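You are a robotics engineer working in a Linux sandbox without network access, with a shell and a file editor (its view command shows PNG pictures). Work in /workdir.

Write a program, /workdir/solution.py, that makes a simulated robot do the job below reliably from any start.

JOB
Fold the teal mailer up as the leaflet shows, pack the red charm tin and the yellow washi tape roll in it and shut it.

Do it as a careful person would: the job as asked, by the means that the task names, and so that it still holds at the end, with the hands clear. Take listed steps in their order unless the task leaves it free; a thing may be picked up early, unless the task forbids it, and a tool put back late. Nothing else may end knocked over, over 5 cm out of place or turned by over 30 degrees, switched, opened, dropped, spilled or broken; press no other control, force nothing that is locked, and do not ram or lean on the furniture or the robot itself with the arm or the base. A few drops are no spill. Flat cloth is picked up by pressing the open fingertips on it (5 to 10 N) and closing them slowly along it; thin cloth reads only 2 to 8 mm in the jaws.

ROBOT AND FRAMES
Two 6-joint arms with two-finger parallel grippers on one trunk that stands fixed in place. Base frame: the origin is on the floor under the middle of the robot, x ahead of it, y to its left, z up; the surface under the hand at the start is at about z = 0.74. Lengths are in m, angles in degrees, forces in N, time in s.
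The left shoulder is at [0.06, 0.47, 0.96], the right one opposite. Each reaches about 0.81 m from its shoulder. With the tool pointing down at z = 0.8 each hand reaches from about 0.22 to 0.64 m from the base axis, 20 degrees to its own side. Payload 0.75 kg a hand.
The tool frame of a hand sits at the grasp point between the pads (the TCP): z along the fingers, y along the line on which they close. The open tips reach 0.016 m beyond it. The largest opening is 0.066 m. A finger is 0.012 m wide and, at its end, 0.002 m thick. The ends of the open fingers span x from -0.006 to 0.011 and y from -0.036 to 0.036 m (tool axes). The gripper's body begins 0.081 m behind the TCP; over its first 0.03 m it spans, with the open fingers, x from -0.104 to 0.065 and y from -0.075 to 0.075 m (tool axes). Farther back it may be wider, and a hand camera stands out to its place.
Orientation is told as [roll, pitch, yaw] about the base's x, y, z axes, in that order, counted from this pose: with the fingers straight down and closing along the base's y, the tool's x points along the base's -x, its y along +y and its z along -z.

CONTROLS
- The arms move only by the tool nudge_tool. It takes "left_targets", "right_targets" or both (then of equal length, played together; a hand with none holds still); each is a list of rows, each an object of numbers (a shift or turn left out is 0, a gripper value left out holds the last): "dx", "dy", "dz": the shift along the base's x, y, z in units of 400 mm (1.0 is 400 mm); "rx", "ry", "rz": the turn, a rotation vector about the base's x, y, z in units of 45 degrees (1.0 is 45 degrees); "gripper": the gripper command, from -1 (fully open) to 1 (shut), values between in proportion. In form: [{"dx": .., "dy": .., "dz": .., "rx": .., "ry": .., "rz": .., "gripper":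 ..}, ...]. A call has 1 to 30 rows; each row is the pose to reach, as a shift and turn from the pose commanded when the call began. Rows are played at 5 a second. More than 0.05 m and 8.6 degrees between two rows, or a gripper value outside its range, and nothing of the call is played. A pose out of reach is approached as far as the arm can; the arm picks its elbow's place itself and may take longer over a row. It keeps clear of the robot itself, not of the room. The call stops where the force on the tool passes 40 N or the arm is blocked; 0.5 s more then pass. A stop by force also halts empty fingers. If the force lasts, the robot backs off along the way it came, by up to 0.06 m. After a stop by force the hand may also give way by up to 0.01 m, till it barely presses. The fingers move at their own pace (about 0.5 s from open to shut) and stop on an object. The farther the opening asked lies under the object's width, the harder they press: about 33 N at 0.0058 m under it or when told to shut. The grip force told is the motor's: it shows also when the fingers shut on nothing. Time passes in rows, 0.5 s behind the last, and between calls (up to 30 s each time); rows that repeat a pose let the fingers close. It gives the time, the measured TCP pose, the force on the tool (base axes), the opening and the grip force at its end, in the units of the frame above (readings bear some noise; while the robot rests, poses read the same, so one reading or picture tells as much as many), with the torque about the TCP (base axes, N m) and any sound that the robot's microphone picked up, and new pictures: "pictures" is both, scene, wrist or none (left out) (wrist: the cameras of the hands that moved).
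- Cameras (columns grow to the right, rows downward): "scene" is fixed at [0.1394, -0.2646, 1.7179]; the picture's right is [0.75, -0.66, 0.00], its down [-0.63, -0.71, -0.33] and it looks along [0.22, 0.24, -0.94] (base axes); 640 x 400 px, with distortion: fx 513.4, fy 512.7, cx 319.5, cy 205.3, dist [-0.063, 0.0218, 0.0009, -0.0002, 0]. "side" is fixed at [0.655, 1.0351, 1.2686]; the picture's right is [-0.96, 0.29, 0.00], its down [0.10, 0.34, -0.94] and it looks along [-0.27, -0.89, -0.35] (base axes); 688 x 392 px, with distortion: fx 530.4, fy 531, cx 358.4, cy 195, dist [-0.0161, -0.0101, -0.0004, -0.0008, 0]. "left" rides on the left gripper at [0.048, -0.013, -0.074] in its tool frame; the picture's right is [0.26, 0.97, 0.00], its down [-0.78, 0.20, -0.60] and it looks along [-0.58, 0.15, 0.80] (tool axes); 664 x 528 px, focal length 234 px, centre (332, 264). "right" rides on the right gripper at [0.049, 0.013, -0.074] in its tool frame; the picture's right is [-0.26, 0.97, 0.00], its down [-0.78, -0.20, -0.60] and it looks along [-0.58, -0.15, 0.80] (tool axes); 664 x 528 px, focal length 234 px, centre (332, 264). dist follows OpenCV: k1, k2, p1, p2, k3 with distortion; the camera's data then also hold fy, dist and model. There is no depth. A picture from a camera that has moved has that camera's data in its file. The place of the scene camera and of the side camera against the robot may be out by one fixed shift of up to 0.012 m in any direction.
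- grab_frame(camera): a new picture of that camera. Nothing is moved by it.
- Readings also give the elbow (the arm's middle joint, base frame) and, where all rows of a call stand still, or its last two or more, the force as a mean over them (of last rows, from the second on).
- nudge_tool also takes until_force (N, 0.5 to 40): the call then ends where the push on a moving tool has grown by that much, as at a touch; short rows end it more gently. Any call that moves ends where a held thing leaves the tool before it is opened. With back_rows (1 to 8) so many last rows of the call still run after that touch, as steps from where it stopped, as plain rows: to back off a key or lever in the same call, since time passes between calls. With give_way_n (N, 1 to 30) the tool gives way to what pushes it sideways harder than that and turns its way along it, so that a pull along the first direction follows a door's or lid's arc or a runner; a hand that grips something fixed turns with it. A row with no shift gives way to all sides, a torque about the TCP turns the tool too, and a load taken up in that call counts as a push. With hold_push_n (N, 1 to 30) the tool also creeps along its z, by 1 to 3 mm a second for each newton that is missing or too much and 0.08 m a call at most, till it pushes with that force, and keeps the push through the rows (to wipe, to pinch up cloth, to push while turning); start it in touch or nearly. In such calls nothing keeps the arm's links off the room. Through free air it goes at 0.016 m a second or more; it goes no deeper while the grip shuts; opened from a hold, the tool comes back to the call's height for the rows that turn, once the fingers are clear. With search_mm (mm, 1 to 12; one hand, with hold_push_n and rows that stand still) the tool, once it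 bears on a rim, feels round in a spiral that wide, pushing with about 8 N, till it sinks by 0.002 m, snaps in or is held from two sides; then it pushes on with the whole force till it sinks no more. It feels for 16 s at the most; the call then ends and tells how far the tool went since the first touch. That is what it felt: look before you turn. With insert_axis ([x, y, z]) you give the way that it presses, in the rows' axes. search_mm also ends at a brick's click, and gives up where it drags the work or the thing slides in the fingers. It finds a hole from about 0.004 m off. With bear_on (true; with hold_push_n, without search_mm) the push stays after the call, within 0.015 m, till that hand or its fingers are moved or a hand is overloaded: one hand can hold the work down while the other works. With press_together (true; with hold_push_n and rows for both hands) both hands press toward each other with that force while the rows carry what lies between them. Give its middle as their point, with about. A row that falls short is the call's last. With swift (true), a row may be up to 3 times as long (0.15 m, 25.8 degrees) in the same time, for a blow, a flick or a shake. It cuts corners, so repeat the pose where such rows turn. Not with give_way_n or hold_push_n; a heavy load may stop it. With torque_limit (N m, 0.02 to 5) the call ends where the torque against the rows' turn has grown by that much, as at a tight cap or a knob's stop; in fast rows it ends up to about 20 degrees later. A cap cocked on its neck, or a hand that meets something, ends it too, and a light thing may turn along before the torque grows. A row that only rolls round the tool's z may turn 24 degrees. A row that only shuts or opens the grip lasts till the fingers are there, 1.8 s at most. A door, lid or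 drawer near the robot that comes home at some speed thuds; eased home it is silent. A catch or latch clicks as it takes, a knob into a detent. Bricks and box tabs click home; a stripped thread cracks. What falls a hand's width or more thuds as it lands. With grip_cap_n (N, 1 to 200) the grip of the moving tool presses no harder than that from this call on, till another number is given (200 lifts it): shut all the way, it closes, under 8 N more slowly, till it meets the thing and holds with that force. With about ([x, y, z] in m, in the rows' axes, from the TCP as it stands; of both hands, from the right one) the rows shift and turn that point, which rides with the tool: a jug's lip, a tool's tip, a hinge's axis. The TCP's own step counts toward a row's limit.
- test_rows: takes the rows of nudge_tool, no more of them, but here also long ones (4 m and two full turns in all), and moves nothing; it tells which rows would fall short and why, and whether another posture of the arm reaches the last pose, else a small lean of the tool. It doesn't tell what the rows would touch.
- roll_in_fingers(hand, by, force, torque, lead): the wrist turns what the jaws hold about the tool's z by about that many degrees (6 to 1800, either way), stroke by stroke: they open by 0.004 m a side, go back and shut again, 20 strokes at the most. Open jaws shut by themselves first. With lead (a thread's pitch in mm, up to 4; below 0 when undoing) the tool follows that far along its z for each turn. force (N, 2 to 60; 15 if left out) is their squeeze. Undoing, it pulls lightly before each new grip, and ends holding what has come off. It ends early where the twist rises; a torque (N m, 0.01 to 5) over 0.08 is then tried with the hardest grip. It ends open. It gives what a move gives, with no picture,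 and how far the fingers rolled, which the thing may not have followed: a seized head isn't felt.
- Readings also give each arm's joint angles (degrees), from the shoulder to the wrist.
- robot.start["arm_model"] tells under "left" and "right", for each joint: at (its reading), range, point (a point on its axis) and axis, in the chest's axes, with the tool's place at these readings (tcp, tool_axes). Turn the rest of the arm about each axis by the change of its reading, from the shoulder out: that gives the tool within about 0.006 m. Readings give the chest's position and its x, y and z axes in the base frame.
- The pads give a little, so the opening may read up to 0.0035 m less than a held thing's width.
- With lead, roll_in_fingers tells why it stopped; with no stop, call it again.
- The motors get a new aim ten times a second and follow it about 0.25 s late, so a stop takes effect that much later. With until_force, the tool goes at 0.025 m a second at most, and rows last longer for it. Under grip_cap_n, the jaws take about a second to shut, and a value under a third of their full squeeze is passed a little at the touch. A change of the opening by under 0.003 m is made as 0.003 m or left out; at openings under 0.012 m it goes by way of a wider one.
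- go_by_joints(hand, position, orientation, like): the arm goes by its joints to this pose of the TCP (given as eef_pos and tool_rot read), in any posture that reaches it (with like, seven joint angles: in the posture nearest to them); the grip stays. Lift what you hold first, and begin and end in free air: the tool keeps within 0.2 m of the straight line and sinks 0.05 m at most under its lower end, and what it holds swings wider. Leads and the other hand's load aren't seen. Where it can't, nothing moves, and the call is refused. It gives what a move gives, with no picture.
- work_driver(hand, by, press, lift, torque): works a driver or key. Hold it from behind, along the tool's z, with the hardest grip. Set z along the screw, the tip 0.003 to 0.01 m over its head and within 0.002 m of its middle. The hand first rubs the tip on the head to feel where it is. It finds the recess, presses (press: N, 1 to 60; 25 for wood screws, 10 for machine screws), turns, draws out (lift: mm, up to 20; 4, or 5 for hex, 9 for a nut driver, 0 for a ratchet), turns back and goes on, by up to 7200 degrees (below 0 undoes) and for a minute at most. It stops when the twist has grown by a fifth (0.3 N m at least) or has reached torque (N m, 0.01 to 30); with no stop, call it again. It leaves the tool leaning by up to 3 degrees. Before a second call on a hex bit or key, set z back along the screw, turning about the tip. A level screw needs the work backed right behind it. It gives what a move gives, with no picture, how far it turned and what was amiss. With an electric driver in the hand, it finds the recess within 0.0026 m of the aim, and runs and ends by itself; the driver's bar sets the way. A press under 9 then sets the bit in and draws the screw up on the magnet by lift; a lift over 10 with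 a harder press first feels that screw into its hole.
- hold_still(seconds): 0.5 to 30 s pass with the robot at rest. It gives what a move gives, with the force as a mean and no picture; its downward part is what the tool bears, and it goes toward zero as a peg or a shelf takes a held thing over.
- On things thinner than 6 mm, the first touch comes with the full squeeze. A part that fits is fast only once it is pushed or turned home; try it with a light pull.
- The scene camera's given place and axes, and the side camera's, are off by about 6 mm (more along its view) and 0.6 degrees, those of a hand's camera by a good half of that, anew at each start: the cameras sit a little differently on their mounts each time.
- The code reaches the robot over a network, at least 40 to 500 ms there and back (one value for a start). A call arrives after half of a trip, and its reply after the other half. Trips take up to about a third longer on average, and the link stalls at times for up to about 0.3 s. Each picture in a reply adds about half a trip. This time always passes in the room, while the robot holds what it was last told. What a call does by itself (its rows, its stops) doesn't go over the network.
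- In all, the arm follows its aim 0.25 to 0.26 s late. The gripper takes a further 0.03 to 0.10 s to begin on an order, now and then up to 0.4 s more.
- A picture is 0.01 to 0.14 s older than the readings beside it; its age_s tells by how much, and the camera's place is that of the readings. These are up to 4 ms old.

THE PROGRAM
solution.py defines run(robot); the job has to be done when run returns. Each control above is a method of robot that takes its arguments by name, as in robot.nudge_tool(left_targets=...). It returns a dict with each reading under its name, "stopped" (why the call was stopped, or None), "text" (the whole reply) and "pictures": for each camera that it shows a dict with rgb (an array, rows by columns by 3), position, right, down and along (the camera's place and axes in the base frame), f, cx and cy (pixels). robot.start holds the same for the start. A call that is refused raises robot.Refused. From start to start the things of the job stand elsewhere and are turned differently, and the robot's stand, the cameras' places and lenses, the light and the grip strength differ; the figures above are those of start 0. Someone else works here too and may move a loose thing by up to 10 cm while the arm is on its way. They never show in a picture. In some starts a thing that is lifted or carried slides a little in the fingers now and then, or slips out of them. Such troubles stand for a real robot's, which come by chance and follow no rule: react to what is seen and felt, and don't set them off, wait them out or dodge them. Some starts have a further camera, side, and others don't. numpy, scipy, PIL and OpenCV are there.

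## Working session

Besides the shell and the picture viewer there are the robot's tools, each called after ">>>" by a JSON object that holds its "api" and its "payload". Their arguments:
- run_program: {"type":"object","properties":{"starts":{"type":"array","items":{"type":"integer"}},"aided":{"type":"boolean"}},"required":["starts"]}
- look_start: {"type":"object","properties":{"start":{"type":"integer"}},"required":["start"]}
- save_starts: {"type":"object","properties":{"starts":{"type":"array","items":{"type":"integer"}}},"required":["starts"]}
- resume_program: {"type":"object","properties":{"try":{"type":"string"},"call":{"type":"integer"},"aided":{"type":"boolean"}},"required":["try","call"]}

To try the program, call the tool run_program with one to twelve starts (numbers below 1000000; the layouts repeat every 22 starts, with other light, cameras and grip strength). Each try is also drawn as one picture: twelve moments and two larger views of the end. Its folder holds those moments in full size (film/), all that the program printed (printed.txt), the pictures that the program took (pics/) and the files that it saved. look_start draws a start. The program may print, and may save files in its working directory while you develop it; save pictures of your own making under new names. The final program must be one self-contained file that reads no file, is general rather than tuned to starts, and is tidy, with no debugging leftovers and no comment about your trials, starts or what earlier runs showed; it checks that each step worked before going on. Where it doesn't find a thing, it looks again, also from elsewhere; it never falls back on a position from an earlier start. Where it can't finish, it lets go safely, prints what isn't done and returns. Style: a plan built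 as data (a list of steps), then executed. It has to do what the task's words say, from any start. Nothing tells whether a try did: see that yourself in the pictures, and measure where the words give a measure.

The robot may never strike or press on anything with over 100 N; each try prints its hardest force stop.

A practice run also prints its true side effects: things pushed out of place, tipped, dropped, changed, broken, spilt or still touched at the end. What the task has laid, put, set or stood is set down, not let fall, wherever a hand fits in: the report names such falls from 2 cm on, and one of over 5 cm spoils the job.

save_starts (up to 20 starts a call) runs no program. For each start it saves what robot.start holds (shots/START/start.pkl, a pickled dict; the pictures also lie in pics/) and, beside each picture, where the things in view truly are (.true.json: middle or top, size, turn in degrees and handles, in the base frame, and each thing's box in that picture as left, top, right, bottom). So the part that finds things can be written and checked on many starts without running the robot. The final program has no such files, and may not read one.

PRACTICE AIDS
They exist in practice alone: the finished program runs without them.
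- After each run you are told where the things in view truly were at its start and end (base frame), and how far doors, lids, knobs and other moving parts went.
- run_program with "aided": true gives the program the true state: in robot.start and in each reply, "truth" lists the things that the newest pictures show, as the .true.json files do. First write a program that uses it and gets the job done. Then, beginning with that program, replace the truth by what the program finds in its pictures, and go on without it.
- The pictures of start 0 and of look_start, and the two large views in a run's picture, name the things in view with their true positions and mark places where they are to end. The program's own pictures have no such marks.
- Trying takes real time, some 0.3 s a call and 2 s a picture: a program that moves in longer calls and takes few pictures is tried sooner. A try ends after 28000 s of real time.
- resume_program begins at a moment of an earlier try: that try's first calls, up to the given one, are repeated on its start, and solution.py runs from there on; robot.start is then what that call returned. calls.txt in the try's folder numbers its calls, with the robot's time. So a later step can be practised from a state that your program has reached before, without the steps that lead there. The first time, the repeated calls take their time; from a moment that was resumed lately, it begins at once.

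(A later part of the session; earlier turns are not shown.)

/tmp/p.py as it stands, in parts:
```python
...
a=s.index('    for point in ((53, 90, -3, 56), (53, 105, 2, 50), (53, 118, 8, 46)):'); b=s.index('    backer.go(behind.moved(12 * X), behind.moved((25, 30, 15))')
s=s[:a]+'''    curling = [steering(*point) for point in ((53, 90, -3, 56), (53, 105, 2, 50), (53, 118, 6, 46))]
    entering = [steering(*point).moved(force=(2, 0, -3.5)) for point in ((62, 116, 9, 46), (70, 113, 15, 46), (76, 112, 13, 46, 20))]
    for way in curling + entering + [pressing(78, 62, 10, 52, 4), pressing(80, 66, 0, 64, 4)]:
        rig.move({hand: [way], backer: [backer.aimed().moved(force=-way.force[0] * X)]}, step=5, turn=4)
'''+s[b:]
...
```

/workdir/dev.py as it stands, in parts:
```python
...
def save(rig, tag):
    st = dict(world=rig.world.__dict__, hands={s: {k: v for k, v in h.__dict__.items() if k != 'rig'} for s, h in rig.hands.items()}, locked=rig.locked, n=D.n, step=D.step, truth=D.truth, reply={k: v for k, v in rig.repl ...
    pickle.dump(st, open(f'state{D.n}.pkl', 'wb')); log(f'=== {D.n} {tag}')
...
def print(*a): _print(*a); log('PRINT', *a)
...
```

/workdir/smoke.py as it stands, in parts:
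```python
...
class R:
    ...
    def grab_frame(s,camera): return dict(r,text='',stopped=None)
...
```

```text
truly, at the end (base frame, m): teal mailer middle [0.339, -0.004, 0.741], turned -86.0 degrees; red charm tin middle [0.346, -0.038, 0.752], turned 7.0 degrees; teal mailer inside top [0.343, -0.003, 0.743], turned -86.0 degrees; yellow washi tape roll middle [0.336, 0.029, 0.751], turned -120.0 degrees; teal mailer right wall top middle [0.345, -0.089, 0.8], turned to 93.8 degrees (shut 90.0, open 0.0); teal mailer left wall top middle [0.334, 0.081, 0.801], turned to 90.0 degrees (shut 90.0, open 0.0); teal mailer right outer wall middle [0.345, -0.092, 0.771], turned to 89.6 degrees (shut 90.0, open 0.0); teal mailer right front ear middle [0.313, -0.091, 0.77], turned to 89.5 degrees (shut 90.0, open 0.0); teal mailer right inner wall middle [0.345, -0.085, 0.771], turned to 85.5 degrees (shut 90.0, open 0.0); teal mailer left outer wall middle [0.333, 0.085, 0.771], turned to 89.5 degrees (shut 90.0, open 0.0); teal mailer right lid wing middle [0.345, -0.079, 0.777], turned to 93.9 degrees (shut 90.0, open 0.0); teal mailer right back ear middle [0.376, -0.086, 0.769], turned to 89.5 degrees (shut 90.0, open 0.0); teal mailer left inner wall middle [0.334, 0.078, 0.772], turned to 89.3 degrees (shut 90.0, open 0.0); teal mailer left back ear middle [0.365, 0.083, 0.769], turned to 89.5 degrees (shut 90.0, open 0.0); teal mailer left front ear middle [0.302, 0.079, 0.77], turned to 89.5 degrees (shut 90.0, open 0.0); teal mailer left lid wing middle [0.335, 0.071, 0.777], turned to 95.0 degrees (shut 90.0, open 0.0)
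truly, parts that move: teal mailer right wall top turns from 90 (shut) to 0 (open) degrees: 0 at the start, -0.6 to 99.1 on the way, 93.8 at the end; teal mailer right inner wall turns from 90 (shut) to 0 (open) degrees: 0 at the start, 0 to 98.6 on the way, 85.5 at the end; teal mailer right outer wall turns from 90 (shut) to 0 (open) degrees: -0 at the start, -0.1 to 90.5 on the way, 89.6 at the end; teal mailer right front ear turns from 90 (shut) to 0 (open) degrees: -0 at the start, -32 to 159.7 on the way, 89.5 at the end; teal mailer right back ear turns from 90 (shut) to 0 (open) degrees: 0 at the start, -23.3 to 150.8 on the way, 89.5 at the end; teal mailer front wall turns from 90 (shut) to 0 (open) degrees: 0 at the start, 0 to 147.9 on the way, 89.4 at the end; teal mailer back wall turns from 90 (shut) to 0 (open) degrees: -0 at the start, -0 to 145.4 on the way, 90.9 at the end; teal mailer right lid wing turns from 90 (shut) to 0 (open) degrees: 0 at the start, -0.9 to 161 on the way, 93.9 at the end
The mailer is folded, packed and shut.

start 206: the program ran to its end; ended at 914 s after 533 calls; force stops 0; side effects: none; picture: runs/081_start206/film.png
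truly, at the start (base frame, m): teal mailer middle [0.37, 0.025, 0.741], turned -124.0 degrees; red charm tin middle [0.499, -0.333, 0.749], turned -75.0 degrees; teal mailer inside top [0.373, 0.023, 0.743], turned -124.0 degrees; yellow washi tape roll middle [0.47, 0.308, 0.748], turned -102.0 degrees; teal mailer left front ear middle [0.36, 0.163, 0.741], turned to -0.0 degrees (shut 90.0, open 0.0); teal mailer left outer wall middle [0.435, 0.123, 0.741], turned to -0.0 degrees (shut 90.0, open 0.0); teal mailer left wall top middle [0.453, 0.151, 0.741], turned to 0.0 degrees (shut 90.0, open 0.0); teal mailer left inner wall middle [0.471, 0.178, 0.741], turned to 0.0 degrees (shut 90.0, open 0.0); teal mailer front wall middle [0.299, 0.072, 0.741], turned to 0.0 degrees (shut 90.0, open 0.0); teal mailer left back ear middle [0.501, 0.07, 0.741], turned to 0.0 degrees (shut 90.0, open 0.0); teal mailer back wall middle [0.442, -0.023, 0.741], turned to -0.0 degrees (shut 90.0, open 0.0); teal mailer right wall top middle [0.287, -0.101, 0.741], turned to 0.0 degrees (shut 90.0, open 0.0); teal mailer right inner wall middle [0.269, -0.128, 0.741], turned to 0.0 degrees (shut 90.0, open 0.0); teal mailer right back ear middle [0.38, -0.113, 0.741], turned to 0.0 degrees (shut 90.0, open 0.0); teal mailer right outer wall middle [0.305, -0.074, 0.741], turned to -0.0 degrees (shut 90.0, open 0.0); teal mailer right front ear middle [0.239, -0.02, 0.741], turned to -0.0 degrees (shut 90.0, open 0.0)
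truly, at the end (base frame, m): teal mailer middle [0.351, -0.002, 0.741], turned -88.0 degrees; red charm tin middle [0.353, -0.032, 0.752], turned 5.0 degrees; teal mailer inside top [0.355, -0.002, 0.743], turned -88.0 degrees; yellow washi tape roll middle [0.351, 0.031, 0.751], turned -96.0 degrees; teal mailer right wall top middle [0.355, -0.087, 0.8], turned to 93.0 degrees (shut 90.0, open 0.0); teal mailer left wall top middle [0.348, 0.083, 0.801], turned to 90.1 degrees (shut 90.0, open 0.0); teal mailer right outer wall middle [0.355, -0.09, 0.771], turned to 89.5 degrees (shut 90.0, open 0.0); teal mailer left outer wall middle [0.348, 0.087, 0.771], turned to 89.5 degrees (shut 90.0, open 0.0); teal mailer right front ear middle [0.323, -0.088, 0.77], turned to 89.5 degrees (shut 90.0, open 0.0); teal mailer right inner wall middle [0.354, -0.083, 0.771], turned to 86.3 degrees (shut 90.0, open 0.0); teal mailer right lid wing middle [0.355, -0.078, 0.776], turned to 91.0 degrees (shut 90.0, open 0.0); teal mailer left inner wall middle [0.348, 0.079, 0.771], turned to 89.2 degrees (shut 90.0, open 0.0); teal mailer left front ear middle [0.316, 0.082, 0.77], turned to 89.5 degrees (shut 90.0, open 0.0); teal mailer left lid wing middle [0.349, 0.075, 0.777], turned to 90.6 degrees (shut 90.0, open 0.0); teal mailer left back ear middle [0.379, 0.084, 0.769], turned to 89.5 degrees (shut 90.0, open 0.0); teal mailer right back ear middle [0.386, -0.086, 0.769], turned to 89.5 degrees (shut 90.0, open 0.0)
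truly, parts that move: teal mailer left front ear turns from 90 (shut) to 0 (open) degrees: -0 at the start, -22.9 to 159.1 on the way, 89.5 at the end; teal mailer left outer wall turns from 90 (shut) to 0 (open) degrees: -0 at the start, -0.1 to 91.6 on the way, 89.5 at the end; teal mailer left wall top turns from 90 (shut) to 0 (open) degrees: 0 at the start, -0.5 to 93.9 on the way, 90.1 at the end; teal mailer left inner wall turns from 90 (shut) to 0 (open) degrees: 0 at the start, 0 to 113.9 on the way, 89.2 at the end; teal mailer front wall turns from 90 (shut) to 0 (open) degrees: 0 at the start, 0 to 144.4 on the way, 89.2 at the end; teal mailer left back ear turns from 90 (shut) to 0 (open) degrees: 0 at the start, -16.8 to 147.7 on the way, 89.5 at the end; teal mailer back wall turns from 90 (shut) to 0 (open) degrees: -0 at the start, -0 to 143.7 on the way, 91.2 at the end; teal mailer right wall top turns from 90 (shut) to 0 (open) degrees: 0 at the start, -0.5 to 99.5 on the way, 93 at the end
The mailer is folded, packed and shut.

start 207: the program ran to its end; ended at 983 s after 514 calls; force stops 0; side effects: none; picture: runs/081_start207/film.png
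truly, at the start (base frame, m): teal mailer middle [0.344, -0.039, 0.741], turned -98.0 degrees; red charm tin middle [0.428, -0.336, 0.749], turned -58.0 degrees; teal mailer inside top [0.348, -0.04, 0.743], turned -98.0 degrees; yellow washi tape roll middle [0.489, 0.257, 0.748], turned -97.0 degrees; teal mailer left wall top middle [0.365, 0.11, 0.741], turned to 0.0 degrees (shut 90.0, open 0.0); teal mailer left inner wall middle [0.37, 0.142, 0.741], turned to 0.0 degrees (shut 90.0, open 0.0); teal mailer left outer wall middle [0.361, 0.077, 0.741], turned to -0.0 degrees (shut 90.0, open 0.0); teal mailer left front ear middle [0.276, 0.081, 0.741], turned to -0.0 degrees (shut 90.0, open 0.0); teal mailer left back ear middle [0.443, 0.057, 0.741], turned to 0.0 degrees (shut 90.0, open 0.0); teal mailer right outer wall middle [0.327, -0.156, 0.741], turned to -0.0 degrees (shut 90.0, open 0.0); teal mailer right wall top middle [0.322, -0.189, 0.741], turned to 0.0 degrees (shut 90.0, open 0.0); teal mailer right inner wall middle [0.317, -0.221, 0.741], turned to 0.0 degrees (shut 90.0, open 0.0); teal mailer right front ear middle [0.244, -0.136, 0.741], turned to -0.0 degrees (shut 90.0, open 0.0); teal mailer right back ear middle [0.412, -0.16, 0.741], turned to 0.0 degrees (shut 90.0, open 0.0); teal mailer front wall middle [0.259, -0.027, 0.741], turned to 0.0 degrees (shut 90.0, open 0.0); teal mailer back wall middle [0.429, -0.052, 0.741], turned to -0.0 degrees (shut 90.0, open 0.0)
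truly, at the end (base frame, m): teal mailer middle [0.353, -0.004, 0.741], turned -87.0 degrees; red charm tin middle [0.357, -0.037, 0.752], turned 6.0 degrees; teal mailer inside top [0.357, -0.004, 0.743], turned -87.0 degrees; yellow washi tape roll middle [0.35, 0.029, 0.751], turned -82.0 degrees; teal mailer right wall top middle [0.357, -0.089, 0.8], turned to 93.2 degrees (shut 90.0, open 0.0); teal mailer left wall top middle [0.349, 0.081, 0.8], turned to 92.3 degrees (shut 90.0, open 0.0); teal mailer right outer wall middle [0.358, -0.093, 0.771], turned to 89.5 degrees (shut 90.0, open 0.0); teal mailer right front ear middle [0.325, -0.091, 0.77], turned to 89.5 degrees (shut 90.0, open 0.0); teal mailer right inner wall middle [0.357, -0.086, 0.771], turned to 86.1 degrees (shut 90.0, open 0.0); teal mailer right lid wing middle [0.357, -0.081, 0.776], turned to 91.4 degrees (shut 90.0, open 0.0); teal mailer right back ear middle [0.388, -0.088, 0.769], turned to 89.5 degrees (shut 90.0, open 0.0); teal mailer left outer wall middle [0.349, 0.084, 0.771], turned to 89.5 degrees (shut 90.0, open 0.0); teal mailer left inner wall middle [0.349, 0.077, 0.771], turned to 87.0 degrees (shut 90.0, open 0.0); teal mailer left back ear middle [0.38, 0.082, 0.769], turned to 89.5 degrees (shut 90.0, open 0.0); teal mailer left lid wing middle [0.35, 0.072, 0.777], turned to 92.1 degrees (shut 90.0, open 0.0); teal mailer left front ear middle [0.317, 0.079, 0.77], turned to 89.5 degrees (shut 90.0, open 0.0)
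truly, parts that move: teal mailer left wall top turns from 90 (shut) to 0 (open) degrees: 0 at the start, -0.5 to 98.6 on the way, 92.3 at the end; teal mailer left inner wall turns from 90 (shut) to 0 (open) degrees: 0 at the start, 0 to 102.9 on the way, 87 at the end; teal mailer left outer wall turns from 90 (shut) to 0 (open) degrees: -0 at the start, -0.1 to 90.6 on the way, 89.5 at the end; teal mailer left front ear turns from 90 (shut) to 0 (open) degrees: -0 at the start, -38.6 to 161.2 on the way, 89.5 at the end; teal mailer left back ear turns from 90 (shut) to 0 (open) degrees: 0 at the start, -17.9 to 144.8 on the way, 89.5 at the end; teal mailer right outer wall turns from 90 (shut) to 0 (open) degrees: -0 at the start, -0.1 to 90.5 on the way, 89.5 at the end; teal mailer right wall top turns from 90 (shut) to 0 (open) degrees: 0 at the start, -0.5 to 99.6 on the way, 93.2 at the end; teal mailer right inner wall turns from 90 (shut) to 0 (open) degrees: 0 at the start, 0 to 110.1 on the way, 86.1 at the end
The mailer is folded, packed and shut.

start 208: the program ran to its end; ended at 975 s after 522 calls; force stops 0; side effects: none; picture: runs/081_start208/film.png
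truly, at the start (base frame, m): teal mailer middle [0.367, 0.106, 0.741], turned -78.0 degrees; red charm tin middle [0.417, -0.236, 0.749], turned -77.0 degrees; teal mailer inside top [0.37, 0.107, 0.743], turned -78.0 degrees; yellow washi tape roll middle [0.453, 0.436, 0.748], turned -82.0 degrees; teal mailer left inner wall middle [0.328, 0.285, 0.741], turned to 0.0 degrees (shut 90.0, open 0.0); teal mailer left wall top middle [0.335, 0.253, 0.741], turned to 0.0 degrees (shut 90.0, open 0.0); teal mailer left outer wall middle [0.342, 0.221, 0.741], turned to -0.0 degrees (shut 90.0, open 0.0); teal mailer left back ear middle [0.426, 0.231, 0.741], turned to 0.0 degrees (shut 90.0, open 0.0); teal mailer left front ear middle [0.261, 0.195, 0.741], turned to -0.0 degrees (shut 90.0, open 0.0); teal mailer left lid wing middle [0.513, 0.239, 0.741], turned to 0.0 degrees (shut 90.0, open 0.0); teal mailer back wall middle [0.451, 0.124, 0.741], turned to -0.0 degrees (shut 90.0, open 0.0); teal mailer right front ear middle [0.307, -0.019, 0.741], turned to -0.0 degrees (shut 90.0, open 0.0); teal mailer front wall middle [0.283, 0.088, 0.741], turned to 0.0 degrees (shut 90.0, open 0.0); teal mailer lid middle [0.533, 0.142, 0.741], turned to -0.0 degrees (shut 90.0, open 0.0); teal mailer right wall top middle [0.399, -0.041, 0.741], turned to 0.0 degrees (shut 90.0, open 0.0); teal mailer right inner wall middle [0.405, -0.073, 0.741], turned to 0.0 degrees (shut 90.0, open 0.0)
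truly, at the end (base frame, m): teal mailer middle [0.351, -0.001, 0.741], turned -87.0 degrees; red charm tin middle [0.356, -0.033, 0.752], turned 5.0 degrees; teal mailer inside top [0.355, 0.0, 0.743], turned -87.0 degrees; yellow washi tape roll middle [0.35, 0.033, 0.751], turned -90.0 degrees; teal mailer right wall top middle [0.355, -0.086, 0.8], turned to 93.1 degrees (shut 90.0, open 0.0); teal mailer left wall top middle [0.347, 0.085, 0.8], turned to 90.6 degrees (shut 90.0, open 0.0); teal mailer right outer wall middle [0.355, -0.089, 0.771], turned to 89.5 degrees (shut 90.0, open 0.0); teal mailer right front ear middle [0.323, -0.087, 0.77], turned to 89.5 degrees (shut 90.0, open 0.0); teal mailer left outer wall middle [0.347, 0.088, 0.771], turned to 89.5 degrees (shut 90.0, open 0.0); teal mailer right inner wall middle [0.355, -0.082, 0.771], turned to 86.2 degrees (shut 90.0, open 0.0); teal mailer right lid wing middle [0.355, -0.077, 0.776], turned to 91.1 degrees (shut 90.0, open 0.0); teal mailer left inner wall middle [0.347, 0.081, 0.771], turned to 88.7 degrees (shut 90.0, open 0.0); teal mailer right back ear middle [0.386, -0.084, 0.769], turned to 89.5 degrees (shut 90.0, open 0.0); teal mailer left back ear middle [0.378, 0.086, 0.769], turned to 89.5 degrees (shut 90.0, open 0.0); teal mailer left front ear middle [0.315, 0.083, 0.77], turned to 89.5 degrees (shut 90.0, open 0.0); teal mailer left lid wing middle [0.348, 0.075, 0.777], turned to 92.9 degrees (shut 90.0, open 0.0)
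truly, parts that move: teal mailer left inner wall turns from 90 (shut) to 0 (open) degrees: 0 at the start, 0 to 108.8 on the way, 88.7 at the end; teal mailer left wall top turns from 90 (shut) to 0 (open) degrees: 0 at the start, -0.6 to 98.7 on the way, 90.6 at the end; teal mailer left outer wall turns from 90 (shut) to 0 (open) degrees: -0 at the start, -0.1 to 90.6 on the way, 89.5 at the end; teal mailer left back ear turns from 90 (shut) to 0 (open) degrees: 0 at the start, -17.9 to 147.4 on the way, 89.5 at the end; teal mailer left front ear turns from 90 (shut) to 0 (open) degrees: -0 at the start, -34 to 161.2 on the way, 89.5 at the end; teal mailer left lid wing turns from 90 (shut) to 0 (open) degrees: 0 at the start, 0 to 159.1 on the way, 92.9 at the end; teal mailer back wall turns from 90 (shut) to 0 (open) degrees: -0 at the start, -0 to 144.2 on the way, 91.3 at the end; teal mailer right front ear turns from 90 (shut) to 0 (open) degrees: -0 at the start, -34 to 158.7 on the way, 89.5 at the end
The mailer is folded, packed and shut.

start 209: the program ran to its end; ended at 923 s after 521 calls; force stops 0; side effects: none; picture: runs/081_start209/film.png
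truly, at the start (base frame, m): teal mailer middle [0.306, -0.002, 0.741], turned -63.0 degrees; red charm tin middle [0.401, -0.335, 0.749], turned -73.0 degrees; teal mailer inside top [0.31, 0.0, 0.743], turned -63.0 degrees; yellow washi tape roll middle [0.399, 0.307, 0.748], turned -106.0 degrees; teal mailer right inner wall middle [0.39, -0.165, 0.741], turned to 0.0 degrees (shut 90.0, open 0.0); teal mailer right wall top middle [0.375, -0.136, 0.741], turned to 0.0 degrees (shut 90.0, open 0.0); teal mailer right outer wall middle [0.36, -0.107, 0.741], turned to -0.0 degrees (shut 90.0, open 0.0); teal mailer right front ear middle [0.281, -0.138, 0.741], turned to -0.0 degrees (shut 90.0, open 0.0); teal mailer right back ear middle [0.432, -0.061, 0.741], turned to 0.0 degrees (shut 90.0, open 0.0); teal mailer left back ear middle [0.332, 0.134, 0.741], turned to 0.0 degrees (shut 90.0, open 0.0); teal mailer left outer wall middle [0.253, 0.103, 0.741], turned to -0.0 degrees (shut 90.0, open 0.0); teal mailer back wall middle [0.383, 0.037, 0.741], turned to -0.0 degrees (shut 90.0, open 0.0); teal mailer front wall middle [0.23, -0.041, 0.741], turned to 0.0 degrees (shut 90.0, open 0.0); teal mailer left wall top middle [0.238, 0.132, 0.741], turned to 0.0 degrees (shut 90.0, open 0.0); teal mailer left lid wing middle [0.414, 0.164, 0.741], turned to 0.0 degrees (shut 90.0, open 0.0); teal mailer right lid wing middle [0.504, -0.012, 0.741], turned to 0.0 degrees (shut 90.0, open 0.0)
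truly, at the end (base frame, m): teal mailer middle [0.34, -0.004, 0.741], turned -88.0 degrees; red charm tin middle [0.346, -0.037, 0.752], turned 6.0 degrees; teal mailer inside top [0.344, -0.004, 0.743], turned -88.0 degrees; yellow washi tape roll middle [0.34, 0.026, 0.751], turned -100.0 degrees; teal mailer right wall top middle [0.344, -0.089, 0.8], turned to 93.0 degrees (shut 90.0, open 0.0); teal mailer left wall top middle [0.337, 0.081, 0.8], turned to 90.6 degrees (shut 90.0, open 0.0); teal mailer right outer wall middle [0.344, -0.093, 0.771], turned to 89.5 degrees (shut 90.0, open 0.0); teal mailer left outer wall middle [0.337, 0.084, 0.771], turned to 89.5 degrees (shut 90.0, open 0.0); teal mailer right front ear middle [0.312, -0.091, 0.77], turned to 89.5 degrees (shut 90.0, open 0.0); teal mailer right inner wall middle [0.344, -0.086, 0.771], turned to 86.3 degrees (shut 90.0, open 0.0); teal mailer right lid wing middle [0.344, -0.08, 0.777], turned to 93.0 degrees (shut 90.0, open 0.0); teal mailer left inner wall middle [0.337, 0.077, 0.771], turned to 88.7 degrees (shut 90.0, open 0.0); teal mailer left back ear middle [0.368, 0.082, 0.769], turned to 89.5 degrees (shut 90.0, open 0.0); teal mailer left front ear middle [0.305, 0.079, 0.77], turned to 89.5 degrees (shut 90.0, open 0.0); teal mailer left lid wing middle [0.338, 0.071, 0.777], turned to 94.5 degrees (shut 90.0, open 0.0); teal mailer right back ear middle [0.375, -0.088, 0.769], turned to 89.5 degrees (shut 90.0, open 0.0)
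truly, parts that move: teal mailer right inner wall turns from 90 (shut) to 0 (open) degrees: 0 at the start, 0 to 106.9 on the way, 86.3 at the end; teal mailer right wall top turns from 90 (shut) to 0 (open) degrees: 0 at the start, -0.5 to 99.6 on the way, 93 at the end; teal mailer right outer wall turns from 90 (shut) to 0 (open) degrees: -0 at the start, -0.1 to 90.5 on the way, 89.5 at the end; teal mailer right front ear turns from 90 (shut) to 0 (open) degrees: -0 at the start, -34 to 157.7 on the way, 89.5 at the end; teal mailer right back ear turns from 90 (shut) to 0 (open) degrees: 0 at the start, -24.5 to 148.3 on the way, 89.5 at the end; teal mailer left back ear turns from 90 (shut) to 0 (open) degrees: 0 at the start, -22.6 to 148.9 on the way, 89.5 at the end; teal mailer left outer wall turns from 90 (shut) to 0 (open) degrees: -0 at the start, -0.1 to 90.7 on the way, 89.5 at the end; teal mailer back wall turns from 90 (shut) to 0 (open) degrees: -0 at the start, -0 to 145.9 on the way, 90.9 at the end
The mailer is folded, packed and shut.
```

View /workdir/runs/081_start202/film.png

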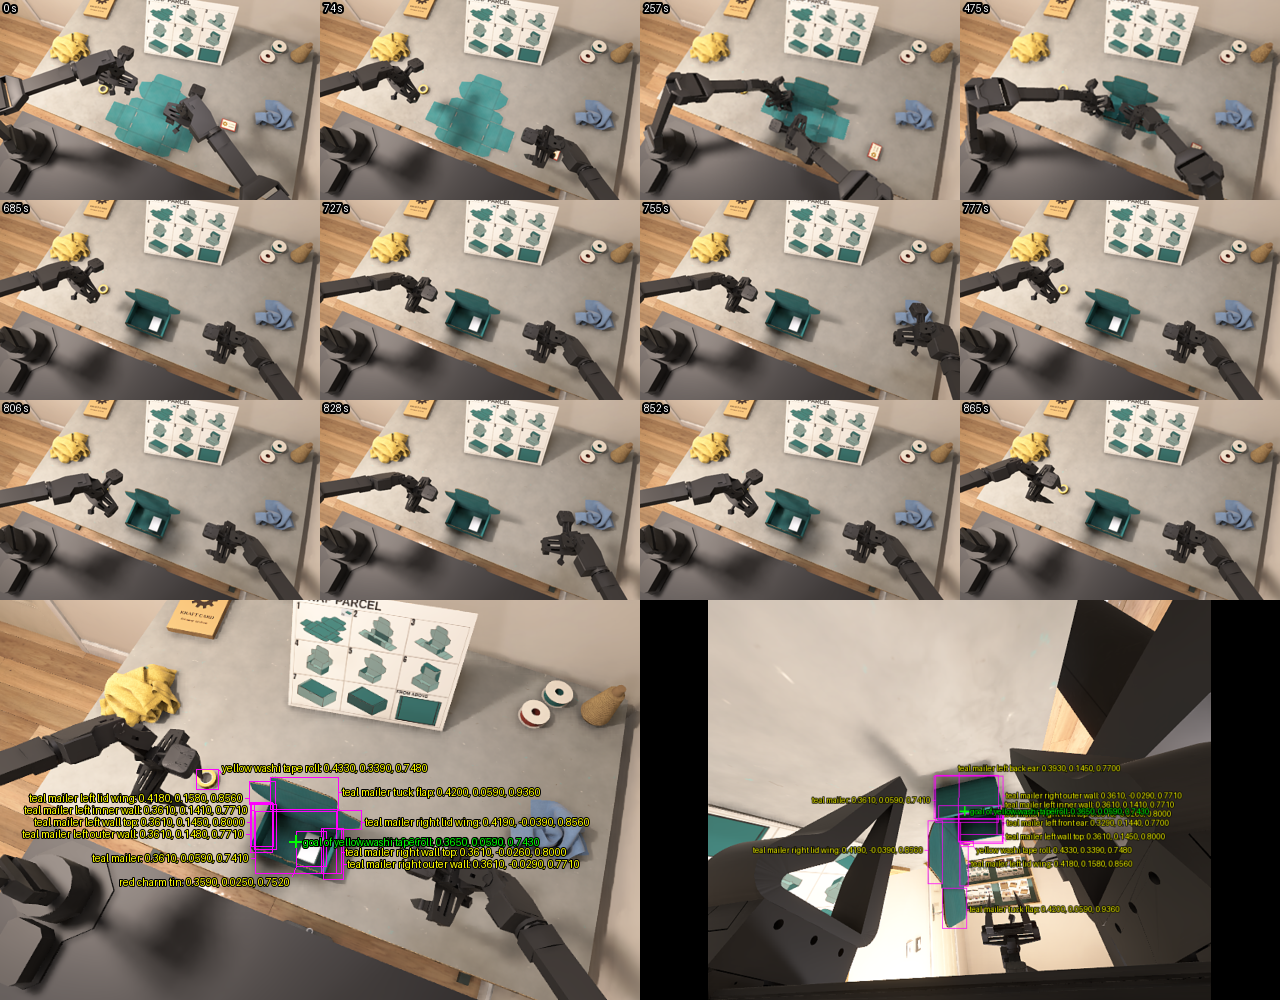

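```bash
cd /workdir; ls runs/081_start202 runs/081_start202/film; ls runs/081_start202/pics | wc -l; grep -n "" runs/081_start202/calls.txt | sed -n '380,480p' | cut -c1-150
```

```text
runs/081_start202:
calls.txt
film
film.png
pics
printed.txt
solution.py

runs/081_start202/film:
00_0s.png
01_74s.png
02_257s.png
03_475s.png
04_685s.png
05_727s.png
06_755s.png
07_777s.png
08_806s.png
09_828s.png
10_852s.png
11_865s.png
354
380:380 629.5 s go_by_joints
381:381 631.5 s nudge_tool
382:382 632.8 s nudge_tool
383:383 634.8 s nudge_tool
384:384 636.1 s nudge_tool
385:385 638.1 s nudge_tool
386:386 640.9 s go_by_joints
387:387 642.3 s nudge_tool
388:388 643.3 s go_by_joints
389:389 643.3 s grab_frame
390:390 643.4 s grab_frame
391:391 643.5 s grab_frame
392:392 647.4 s go_by_joints
393:393 647.5 s grab_frame
394:394 647.5 s grab_frame
395:395 649.6 s go_by_joints
396:396 652.3 s go_by_joints
397:397 652.4 s grab_frame
398:398 652.5 s grab_frame
399:399 654.4 s go_by_joints
400:400 656.9 s go_by_joints
401:401 656.9 s grab_frame
402:402 659.8 s nudge_tool
403:403 661.2 s nudge_tool
404:404 662.7 s nudge_tool
405:405 662.8 s grab_frame
406:406 662.9 s grab_frame
407:407 665.5 s nudge_tool
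408:408 669.2 s nudge_tool
409:409 669.9 s go_by_joints
410:410 670.7 s go_by_joints
411:411 672.9 s nudge_tool
412:412 676.5 s nudge_tool
413:413 677.2 s go_by_joints
414:414 678.9 s go_by_joints
415:415 680.2 s nudge_tool
416:416 680.2 s grab_frame
417:417 680.4 s grab_frame
418:418 680.5 s grab_frame
419:419 684.7 s go_by_joints
420:420 684.8 s grab_frame
421:421 684.9 s grab_frame
422:422 686.8 s go_by_joints
423:423 689.5 s go_by_joints
424:424 689.5 s grab_frame
425:425 689.6 s grab_frame
426:426 691.6 s go_by_joints
427:427 694.5 s go_by_joints
428:428 694.5 s grab_frame
429:429 694.6 s grab_frame
430:430 696.8 s go_by_joints
431:431 699.6 s go_by_joints
432:432 699.7 s grab_frame
433:433 699.8 s grab_frame
434:434 702.0 s go_by_joints
435:435 704.4 s go_by_joints
436:436 704.4 s grab_frame
437:437 704.5 s grab_frame
438:438 706.2 s go_by_joints
439:439 708.7 s go_by_joints
440:440 708.7 s grab_frame
441:441 708.8 s grab_frame
442:442 710.5 s go_by_joints
443:443 713.5 s go_by_joints
444:444 713.5 s grab_frame
445:445 713.6 s grab_frame
446:446 715.8 s go_by_joints
447:447 718.7 s go_by_joints
448:448 718.7 s grab_frame
449:449 718.8 s grab_frame
450:450 721.0 s go_by_joints
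451:451 721.7 s go_by_joints
452:452 723.9 s nudge_tool
453:453 725.1 s nudge_tool
454:454 725.8 s go_by_joints
455:455 726.9 s go_by_joints
456:456 726.9 s grab_frame
457:457 727.0 s grab_frame
458:458 727.1 s grab_frame
459:459 730.7 s go_by_joints
460:460 730.7 s grab_frame
461:461 730.8 s grab_frame
462:462 732.8 s go_by_joints
463:463 735.3 s go_by_joints
464:464 735.4 s grab_frame
465:465 735.5 s grab_frame
466:466 737.4 s go_by_joints
467:467 740.2 s go_by_joints
468:468 740.3 s grab_frame
469:469 740.4 s grab_frame
470:470 742.6 s go_by_joints
471:471 745.5 s go_by_joints
472:472 745.5 s grab_frame
473:473 745.6 s grab_frame
474:474 747.8 s go_by_joints
475:475 750.2 s go_by_joints
476:476 750.3 s grab_frame
477:477 750.4 s grab_frame
478:478 752.1 s go_by_joints
479:479 754.5 s go_by_joints
480:480 754.5 s grab_frame
```

```bash
cd /workdir && ls runs/081_start202/pics | grep png | sed -n '60,100p' | tr '\n' ' '; echo; grep -n "" runs/081_start202/calls.txt | sed -n '355,380p' | cut -d: -f2 | tr '\n' ';'
```

```text
214_right.png 221_right.png 234_scene.png 235_left.png 236_right.png 242_left.png 249_left.png 262_scene.png 263_left.png 264_right.png 283_scene.png 284_left.png 285_right.png 291_left.png 302_left.png 325_left.png 328_left.png 335_left.png 343_scene.png 344_left.png 345_right.png 355_scene.png 356_left.png 357_right.png 363_right.png 373_right.png 397_right.png 400_right.png 406_right.png 414_scene.png 415_left.png 416_right.png 426_scene.png 427_left.png 428_right.png 430_scene.png 431_left.png 434_scene.png 435_right.png 438_right.png 442_scene.png 
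355 595.1 s nudge_tool;356 597.0 s nudge_tool;357 597.8 s nudge_tool;358 599.0 s nudge_tool;359 600.1 s nudge_tool;360 600.2 s grab_frame;361 601.8 s nudge_tool;362 603.1 s nudge_tool;363 603.2 s grab_frame;364 604.6 s nudge_tool;365 606.9 s nudge_tool;366 608.0 s nudge_tool;367 609.2 s nudge_tool;368 611.3 s nudge_tool;369 611.4 s grab_frame;370 614.2 s nudge_tool;371 616.0 s nudge_tool;372 618.1 s nudge_tool;373 619.9 s go_by_joints;374 621.4 s nudge_tool;375 623.0 s go_by_joints;376 624.6 s nudge_tool;377 624.6 s grab_frame;378 624.7 s grab_frame;379 624.8 s grab_frame;380 629.5 s go_by_joints;
```

```bash
cd /workdir && ls runs/081_start202/pics | grep png | sed -n '100,130p' | tr '\n' ' '; python3 -c "
from PIL import Image
import glob
fs=['414_scene','426_scene','430_scene','431_left','435_right','438_right']
ims=[Image.open(f'runs/081_start202/pics/{f}.png').convert('RGB') for f in fs]
W=Image.new('RGB',(664*3,528*2))
for i,im in enumerate(ims): W.paste(im,(i%3*664,i//3*528))
W.save('v/a.png')
"
```

```text
442_scene.png 443_left.png 453_scene.png 454_left.png 455_right.png 457_scene.png 458_left.png 461_scene.png 462_right.png 465_scene.png 466_left.png 469_scene.png 470_right.png 473_scene.png 474_left.png 477_scene.png 478_right.png 481_scene.png 482_left.png 485_scene.png 486_right.png 493_scene.png 494_left.png 495_right.png 497_scene.png 498_left.png 501_scene.png 502_right.png 505_scene.png 506_left.png 509_scene.png 
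```

View /workdir/v/a.png

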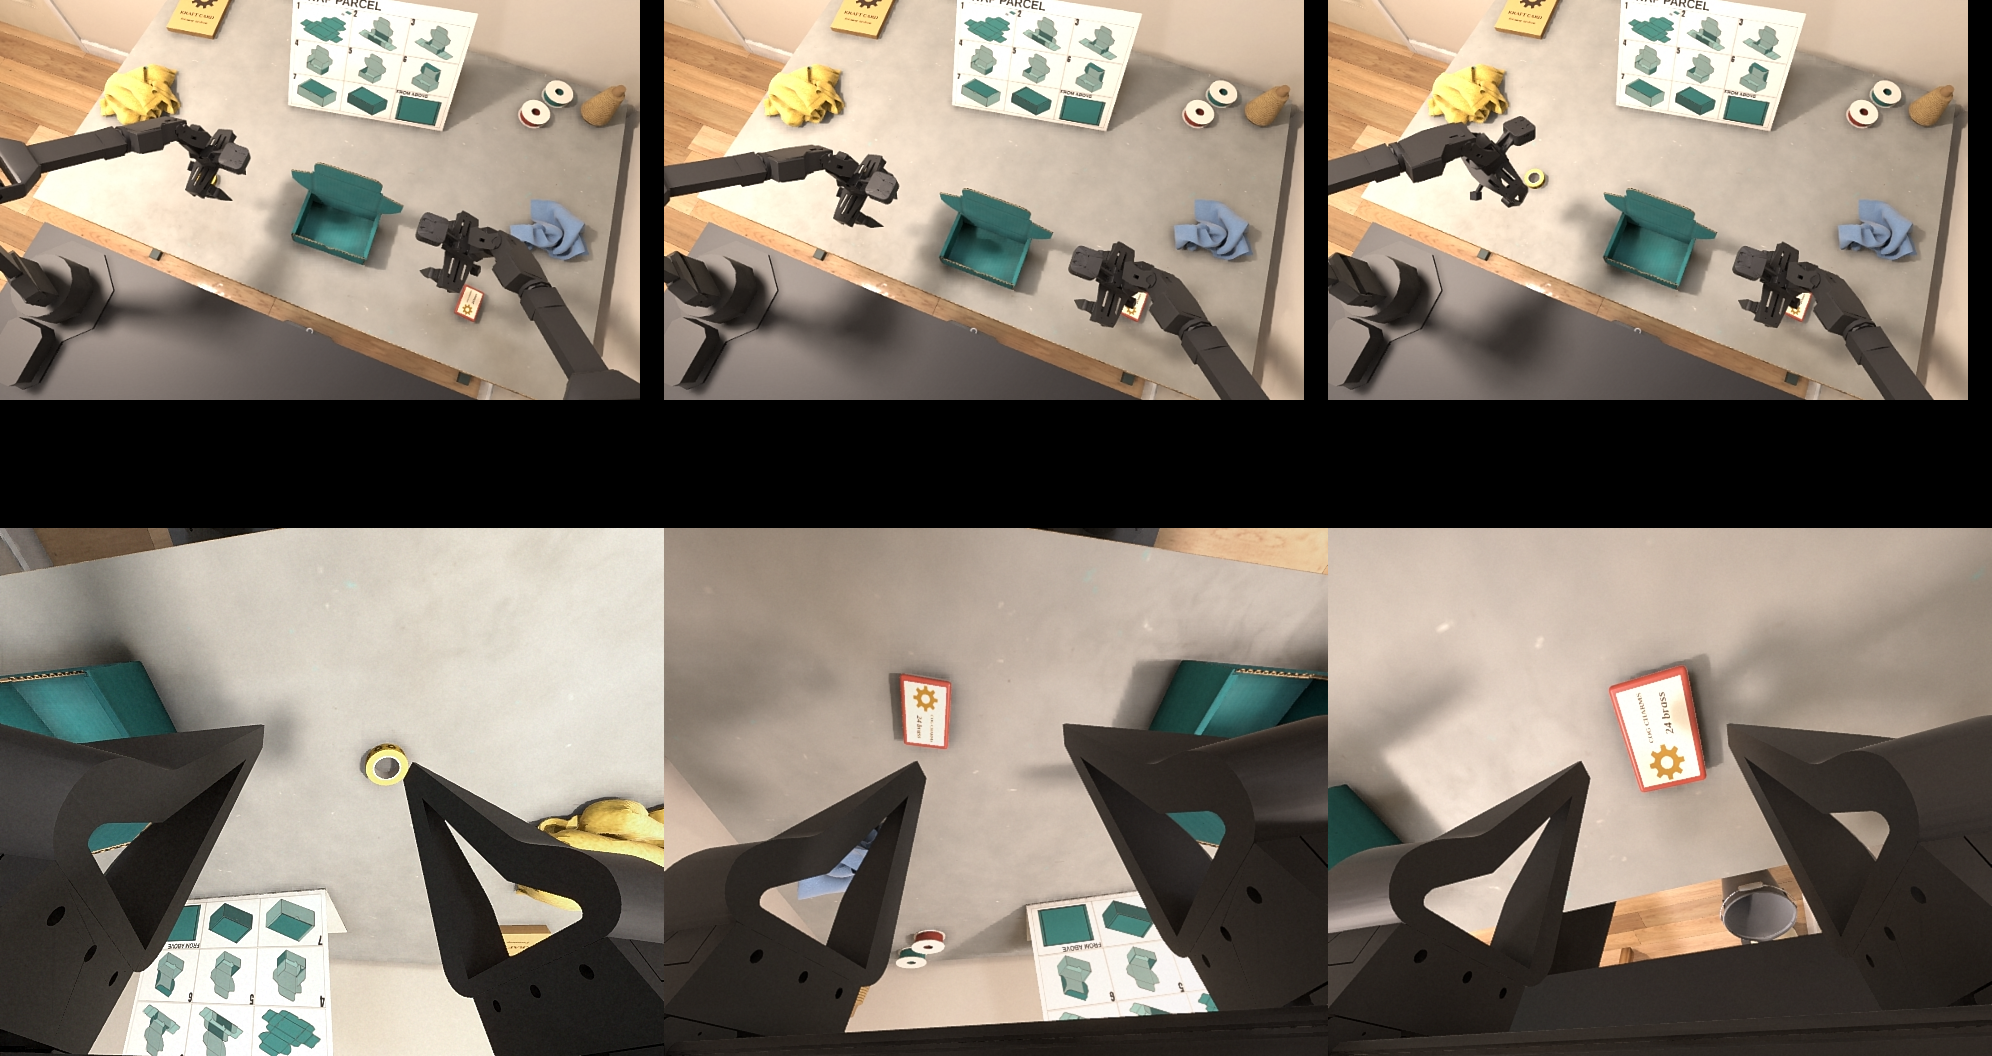

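```bash
cd /workdir && python3 -c "
from PIL import Image
import glob
fs=['442_scene','453_scene','465_scene','466_left','470_right','455_right']
ims=[Image.open(f'runs/081_start202/pics/{f}.png').convert('RGB') for f in fs]
W=Image.new('RGB',(664*3,400+528))
for i,im in enumerate(ims): W.paste(im,(i%3*664,i//3*400))
W.save('v/a.png')
"; cat runs/081_start202/pics/453_scene.json | head -c 600
```

```text
{"position": [0.1343, -0.0866, 1.7046], "right": [0.3656, -0.9308, 0.0], "down": [-0.872, -0.3425, -0.3497], "along": [0.3255, 0.1278, -0.9369], "f": 415.2, "cx": 319.5, "cy": 205.3, "fy": 414.6, "dist": [-0.063, 0.0218, 0.0009, -0.0002, 0], "model": "radial", "age_s": 0.048}
```

View /workdir/v/a.png

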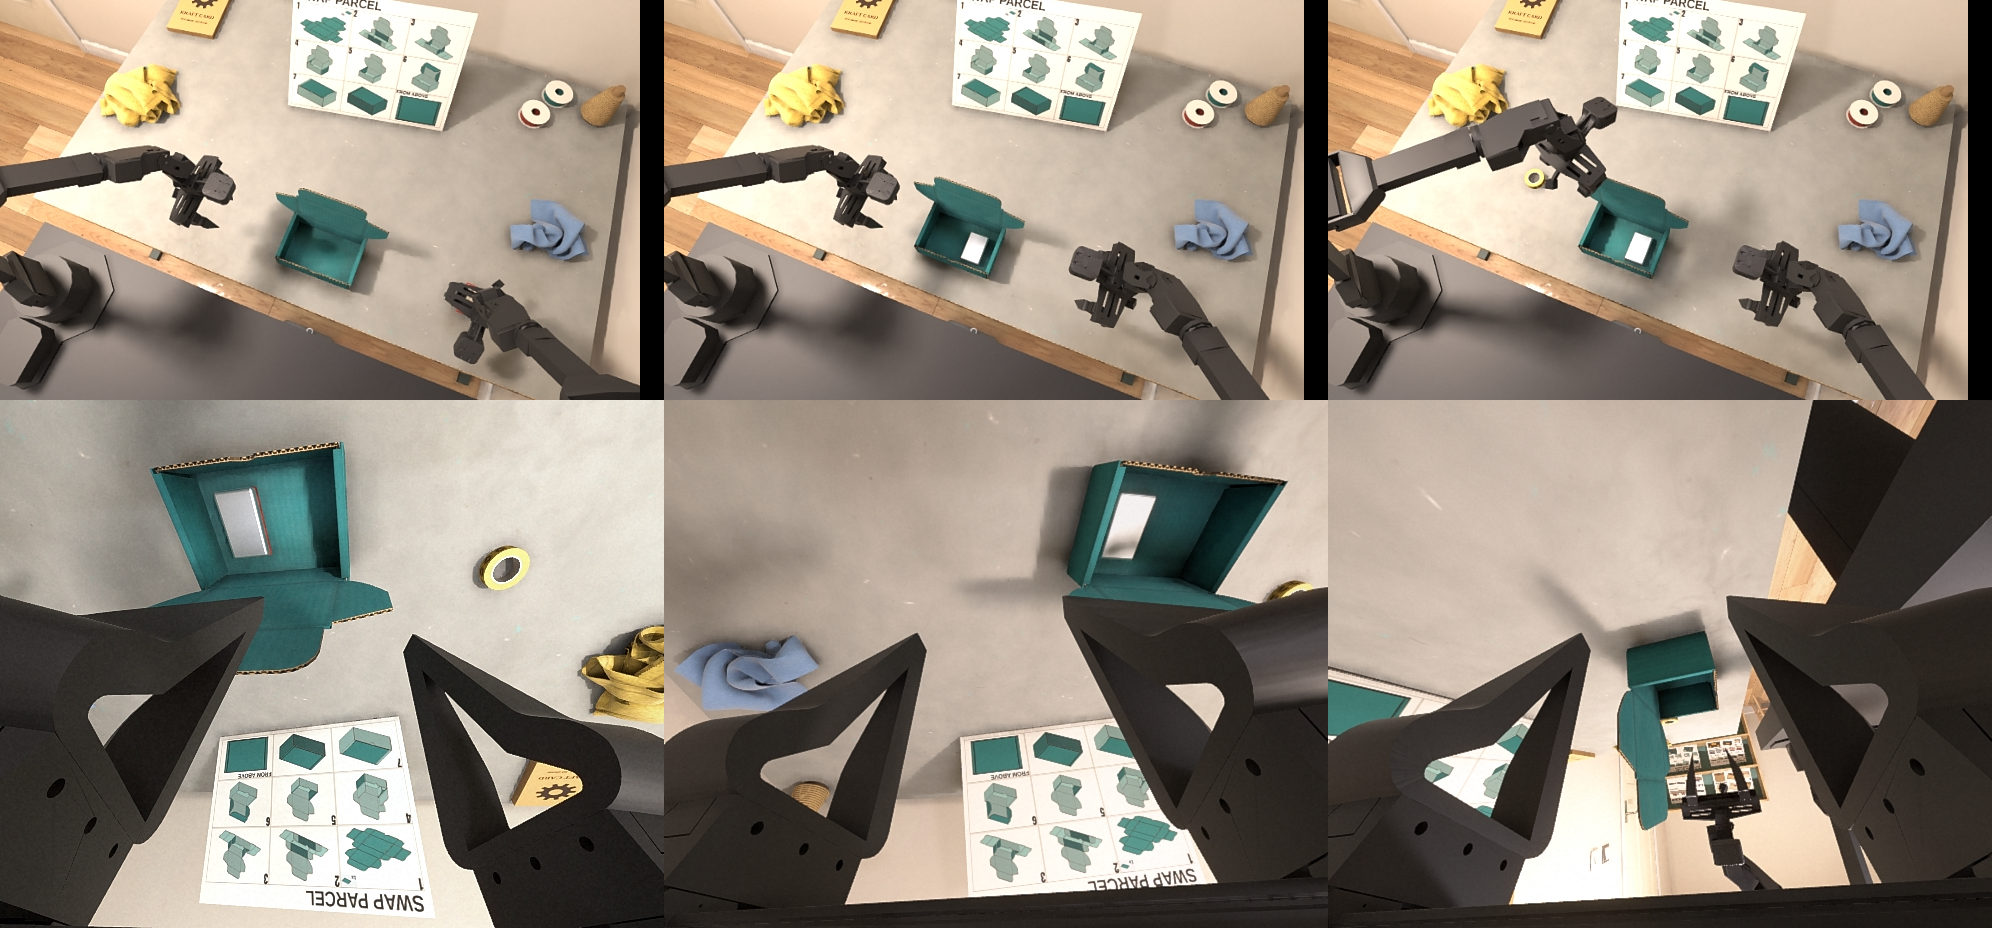

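```bash
cd /workdir && cat > probe.py <<'EOF'
def run(robot):
    print(robot.start.get("text", "")[:1500])
    r = robot.grab_frame(camera="scene")
    r = robot.grab_frame(camera="right")
    r = robot.grab_frame(camera="left")
EOF
cp probe.py solution.py
```

```text
(no output)
```

>>> {"api": "resume_program", "payload": {"try": "081_start202", "call": 408, "aided": true}}

```text
start 202: the program ran to its end; ended at 667 s after 3 calls; force stops 0; side effects: charm tin is still touched; picture: runs/082_start202/film.png
truly, at the start (base frame, m): teal mailer middle [0.344, 0.051, 0.741], turned -91.0 degrees; red charm tin middle [0.48, -0.298, 0.749], turned -87.0 degrees; teal mailer inside top [0.348, 0.051, 0.743], turned -91.0 degrees; yellow washi tape roll middle [0.433, 0.339, 0.748], turned -84.0 degrees; teal mailer right wall top middle [0.342, -0.1, 0.741], turned to 0.0 degrees (shut 90.0, open 0.0); teal mailer right outer wall middle [0.343, -0.067, 0.741], turned to -0.0 degrees (shut 90.0, open 0.0); teal mailer right inner wall middle [0.342, -0.132, 0.741], turned to 0.0 degrees (shut 90.0, open 0.0); teal mailer right front ear middle [0.258, -0.058, 0.741], turned to -0.0 degrees (shut 90.0, open 0.0); teal mailer right back ear middle [0.427, -0.06, 0.741], turned to 0.0 degrees (shut 90.0, open 0.0); teal mailer left outer wall middle [0.345, 0.169, 0.741], turned to -0.0 degrees (shut 90.0, open 0.0); teal mailer left wall top middle [0.345, 0.202, 0.741], turned to 0.0 degrees (shut 90.0, open 0.0); teal mailer left back ear middle [0.43, 0.16, 0.741], turned to 0.0 degrees (shut 90.0, open 0.0); teal mailer left inner wall middle [0.346, 0.234, 0.741], turned to 0.0 degrees (shut 90.0, open 0.0); teal mailer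 left front ear middle [0.26, 0.162, 0.741], turned to -0.0 degrees (shut 90.0, open 0.0); teal mailer back wall middle [0.43, 0.05, 0.741], turned to -0.0 degrees (shut 90.0, open 0.0); teal mailer front wall middle [0.258, 0.052, 0.741], turned to 0.0 degrees (shut 90.0, open 0.0)
truly, at the end (base frame, m): teal mailer middle [0.361, 0.06, 0.741], turned -90.0 degrees; red charm tin middle [0.364, -0.019, 0.81], turned 0.0 degrees; teal mailer inside top [0.365, 0.06, 0.743], turned -90.0 degrees; yellow washi tape roll middle [0.433, 0.339, 0.748], turned -84.0 degrees; teal mailer right inner wall middle [0.36, -0.022, 0.771], turned to 85.2 degrees (shut 90.0, open 0.0); teal mailer right outer wall middle [0.36, -0.029, 0.771], turned to 90.3 degrees (shut 90.0, open 0.0); teal mailer right wall top middle [0.36, -0.025, 0.8], turned to 94.4 degrees (shut 90.0, open 0.0); teal mailer right back ear middle [0.392, -0.026, 0.77], turned to 89.8 degrees (shut 90.0, open 0.0); teal mailer right front ear middle [0.328, -0.025, 0.77], turned to 89.8 degrees (shut 90.0, open 0.0); teal mailer right lid wing middle [0.418, -0.04, 0.856], turned to 0.0 degrees (shut 90.0, open 0.0); teal mailer back wall middle [0.418, 0.059, 0.771], turned to 89.5 degrees (shut 90.0, open 0.0); teal mailer front wall middle [0.304, 0.06, 0.771], turned to 89.4 degrees (shut 90.0, open 0.0); teal mailer left lid wing middle [0.418, 0.158, 0.856], turned to 3.8 degrees (shut 90.0, open 0.0); teal mailer left wall top middle [0.361, 0.145, 0.801], turned to 89.2 degrees (shut 90.0, open 0.0); teal mailer lid middle [0.419, 0.059, 0.855], turned to -0.2 degrees (shut 90.0, open 0.0); teal mailer left outer wall middle [0.361, 0.148, 0.771], turned to 89.5 degrees (shut 90.0, open 0.0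)
truly, parts that move: teal mailer right wall top turns from 90 (shut) to 0 (open) degrees: 0 at the start, -0.6 to 98.9 on the way, 94.4 at the end; teal mailer right outer wall turns from 90 (shut) to 0 (open) degrees: -0 at the start, -0.1 to 90.5 on the way, 90.3 at the end; teal mailer right inner wall turns from 90 (shut) to 0 (open) degrees: 0 at the start, 0 to 99 on the way, 85.2 at the end; teal mailer right front ear turns from 90 (shut) to 0 (open) degrees: -0 at the start, -10.8 to 155 on the way, 89.8 at the end; teal mailer right back ear turns from 90 (shut) to 0 (open) degrees: 0 at the start, -21.4 to 148 on the way, 89.8 at the end; teal mailer left outer wall turns from 90 (shut) to 0 (open) degrees: -0 at the start, -0.1 to 92.9 on the way, 89.5 at the end; teal mailer left wall top turns from 90 (shut) to 0 (open) degrees: 0 at the start, -0.9 to 91.8 on the way, 89.2 at the end; teal mailer left back ear turns from 90 (shut) to 0 (open) degrees: 0 at the start, -17.9 to 145.5 on the way, 89.5 at the end
clock: 666.5
left_eef_pos: [0.3401, 0.2185, 0.8781]
left_tool_rot: [0.9, -25.5, -88.8]
left_wrist_force: [-0.7, 1.2, 1.9]
left_moment: [0.04, 0.02, -0.07]
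left_width: 0.0657
left_grasp_force: 0.1
left_joint angles: [31.1, 6.3, 0.0, 123.8, 33.6, 39.9, -81.8]
left_elbow: [0.1392, 0.422, 1.252]
right_eef_pos: [0.3572, -0.0093, 0.7837]
right_tool_rot: [-0.2, 16.1, -174.9]
right_wrist_force: [-1.5, 0.3, 13.2]
right_moment: [-0.31, -0.06, -0.07]
right_width: 0.0404
right_grasp_force: 21.6
right_joint angles: [62.0, 45.7, 0.0, 74.6, -17.1, 51.7, -113.5]
right_elbow: [0.18, -0.244, 1.127]
right joints allow a turn about the tool's z of: [290.0, -60.0]
chest position: [-0.0001, 0.0001, 0.9601]
chest axes: [[1.0, 0.0, 0.0002], [0.0, 1.0, 0.0], [-0.0002, 0.0, 1.0]]
```

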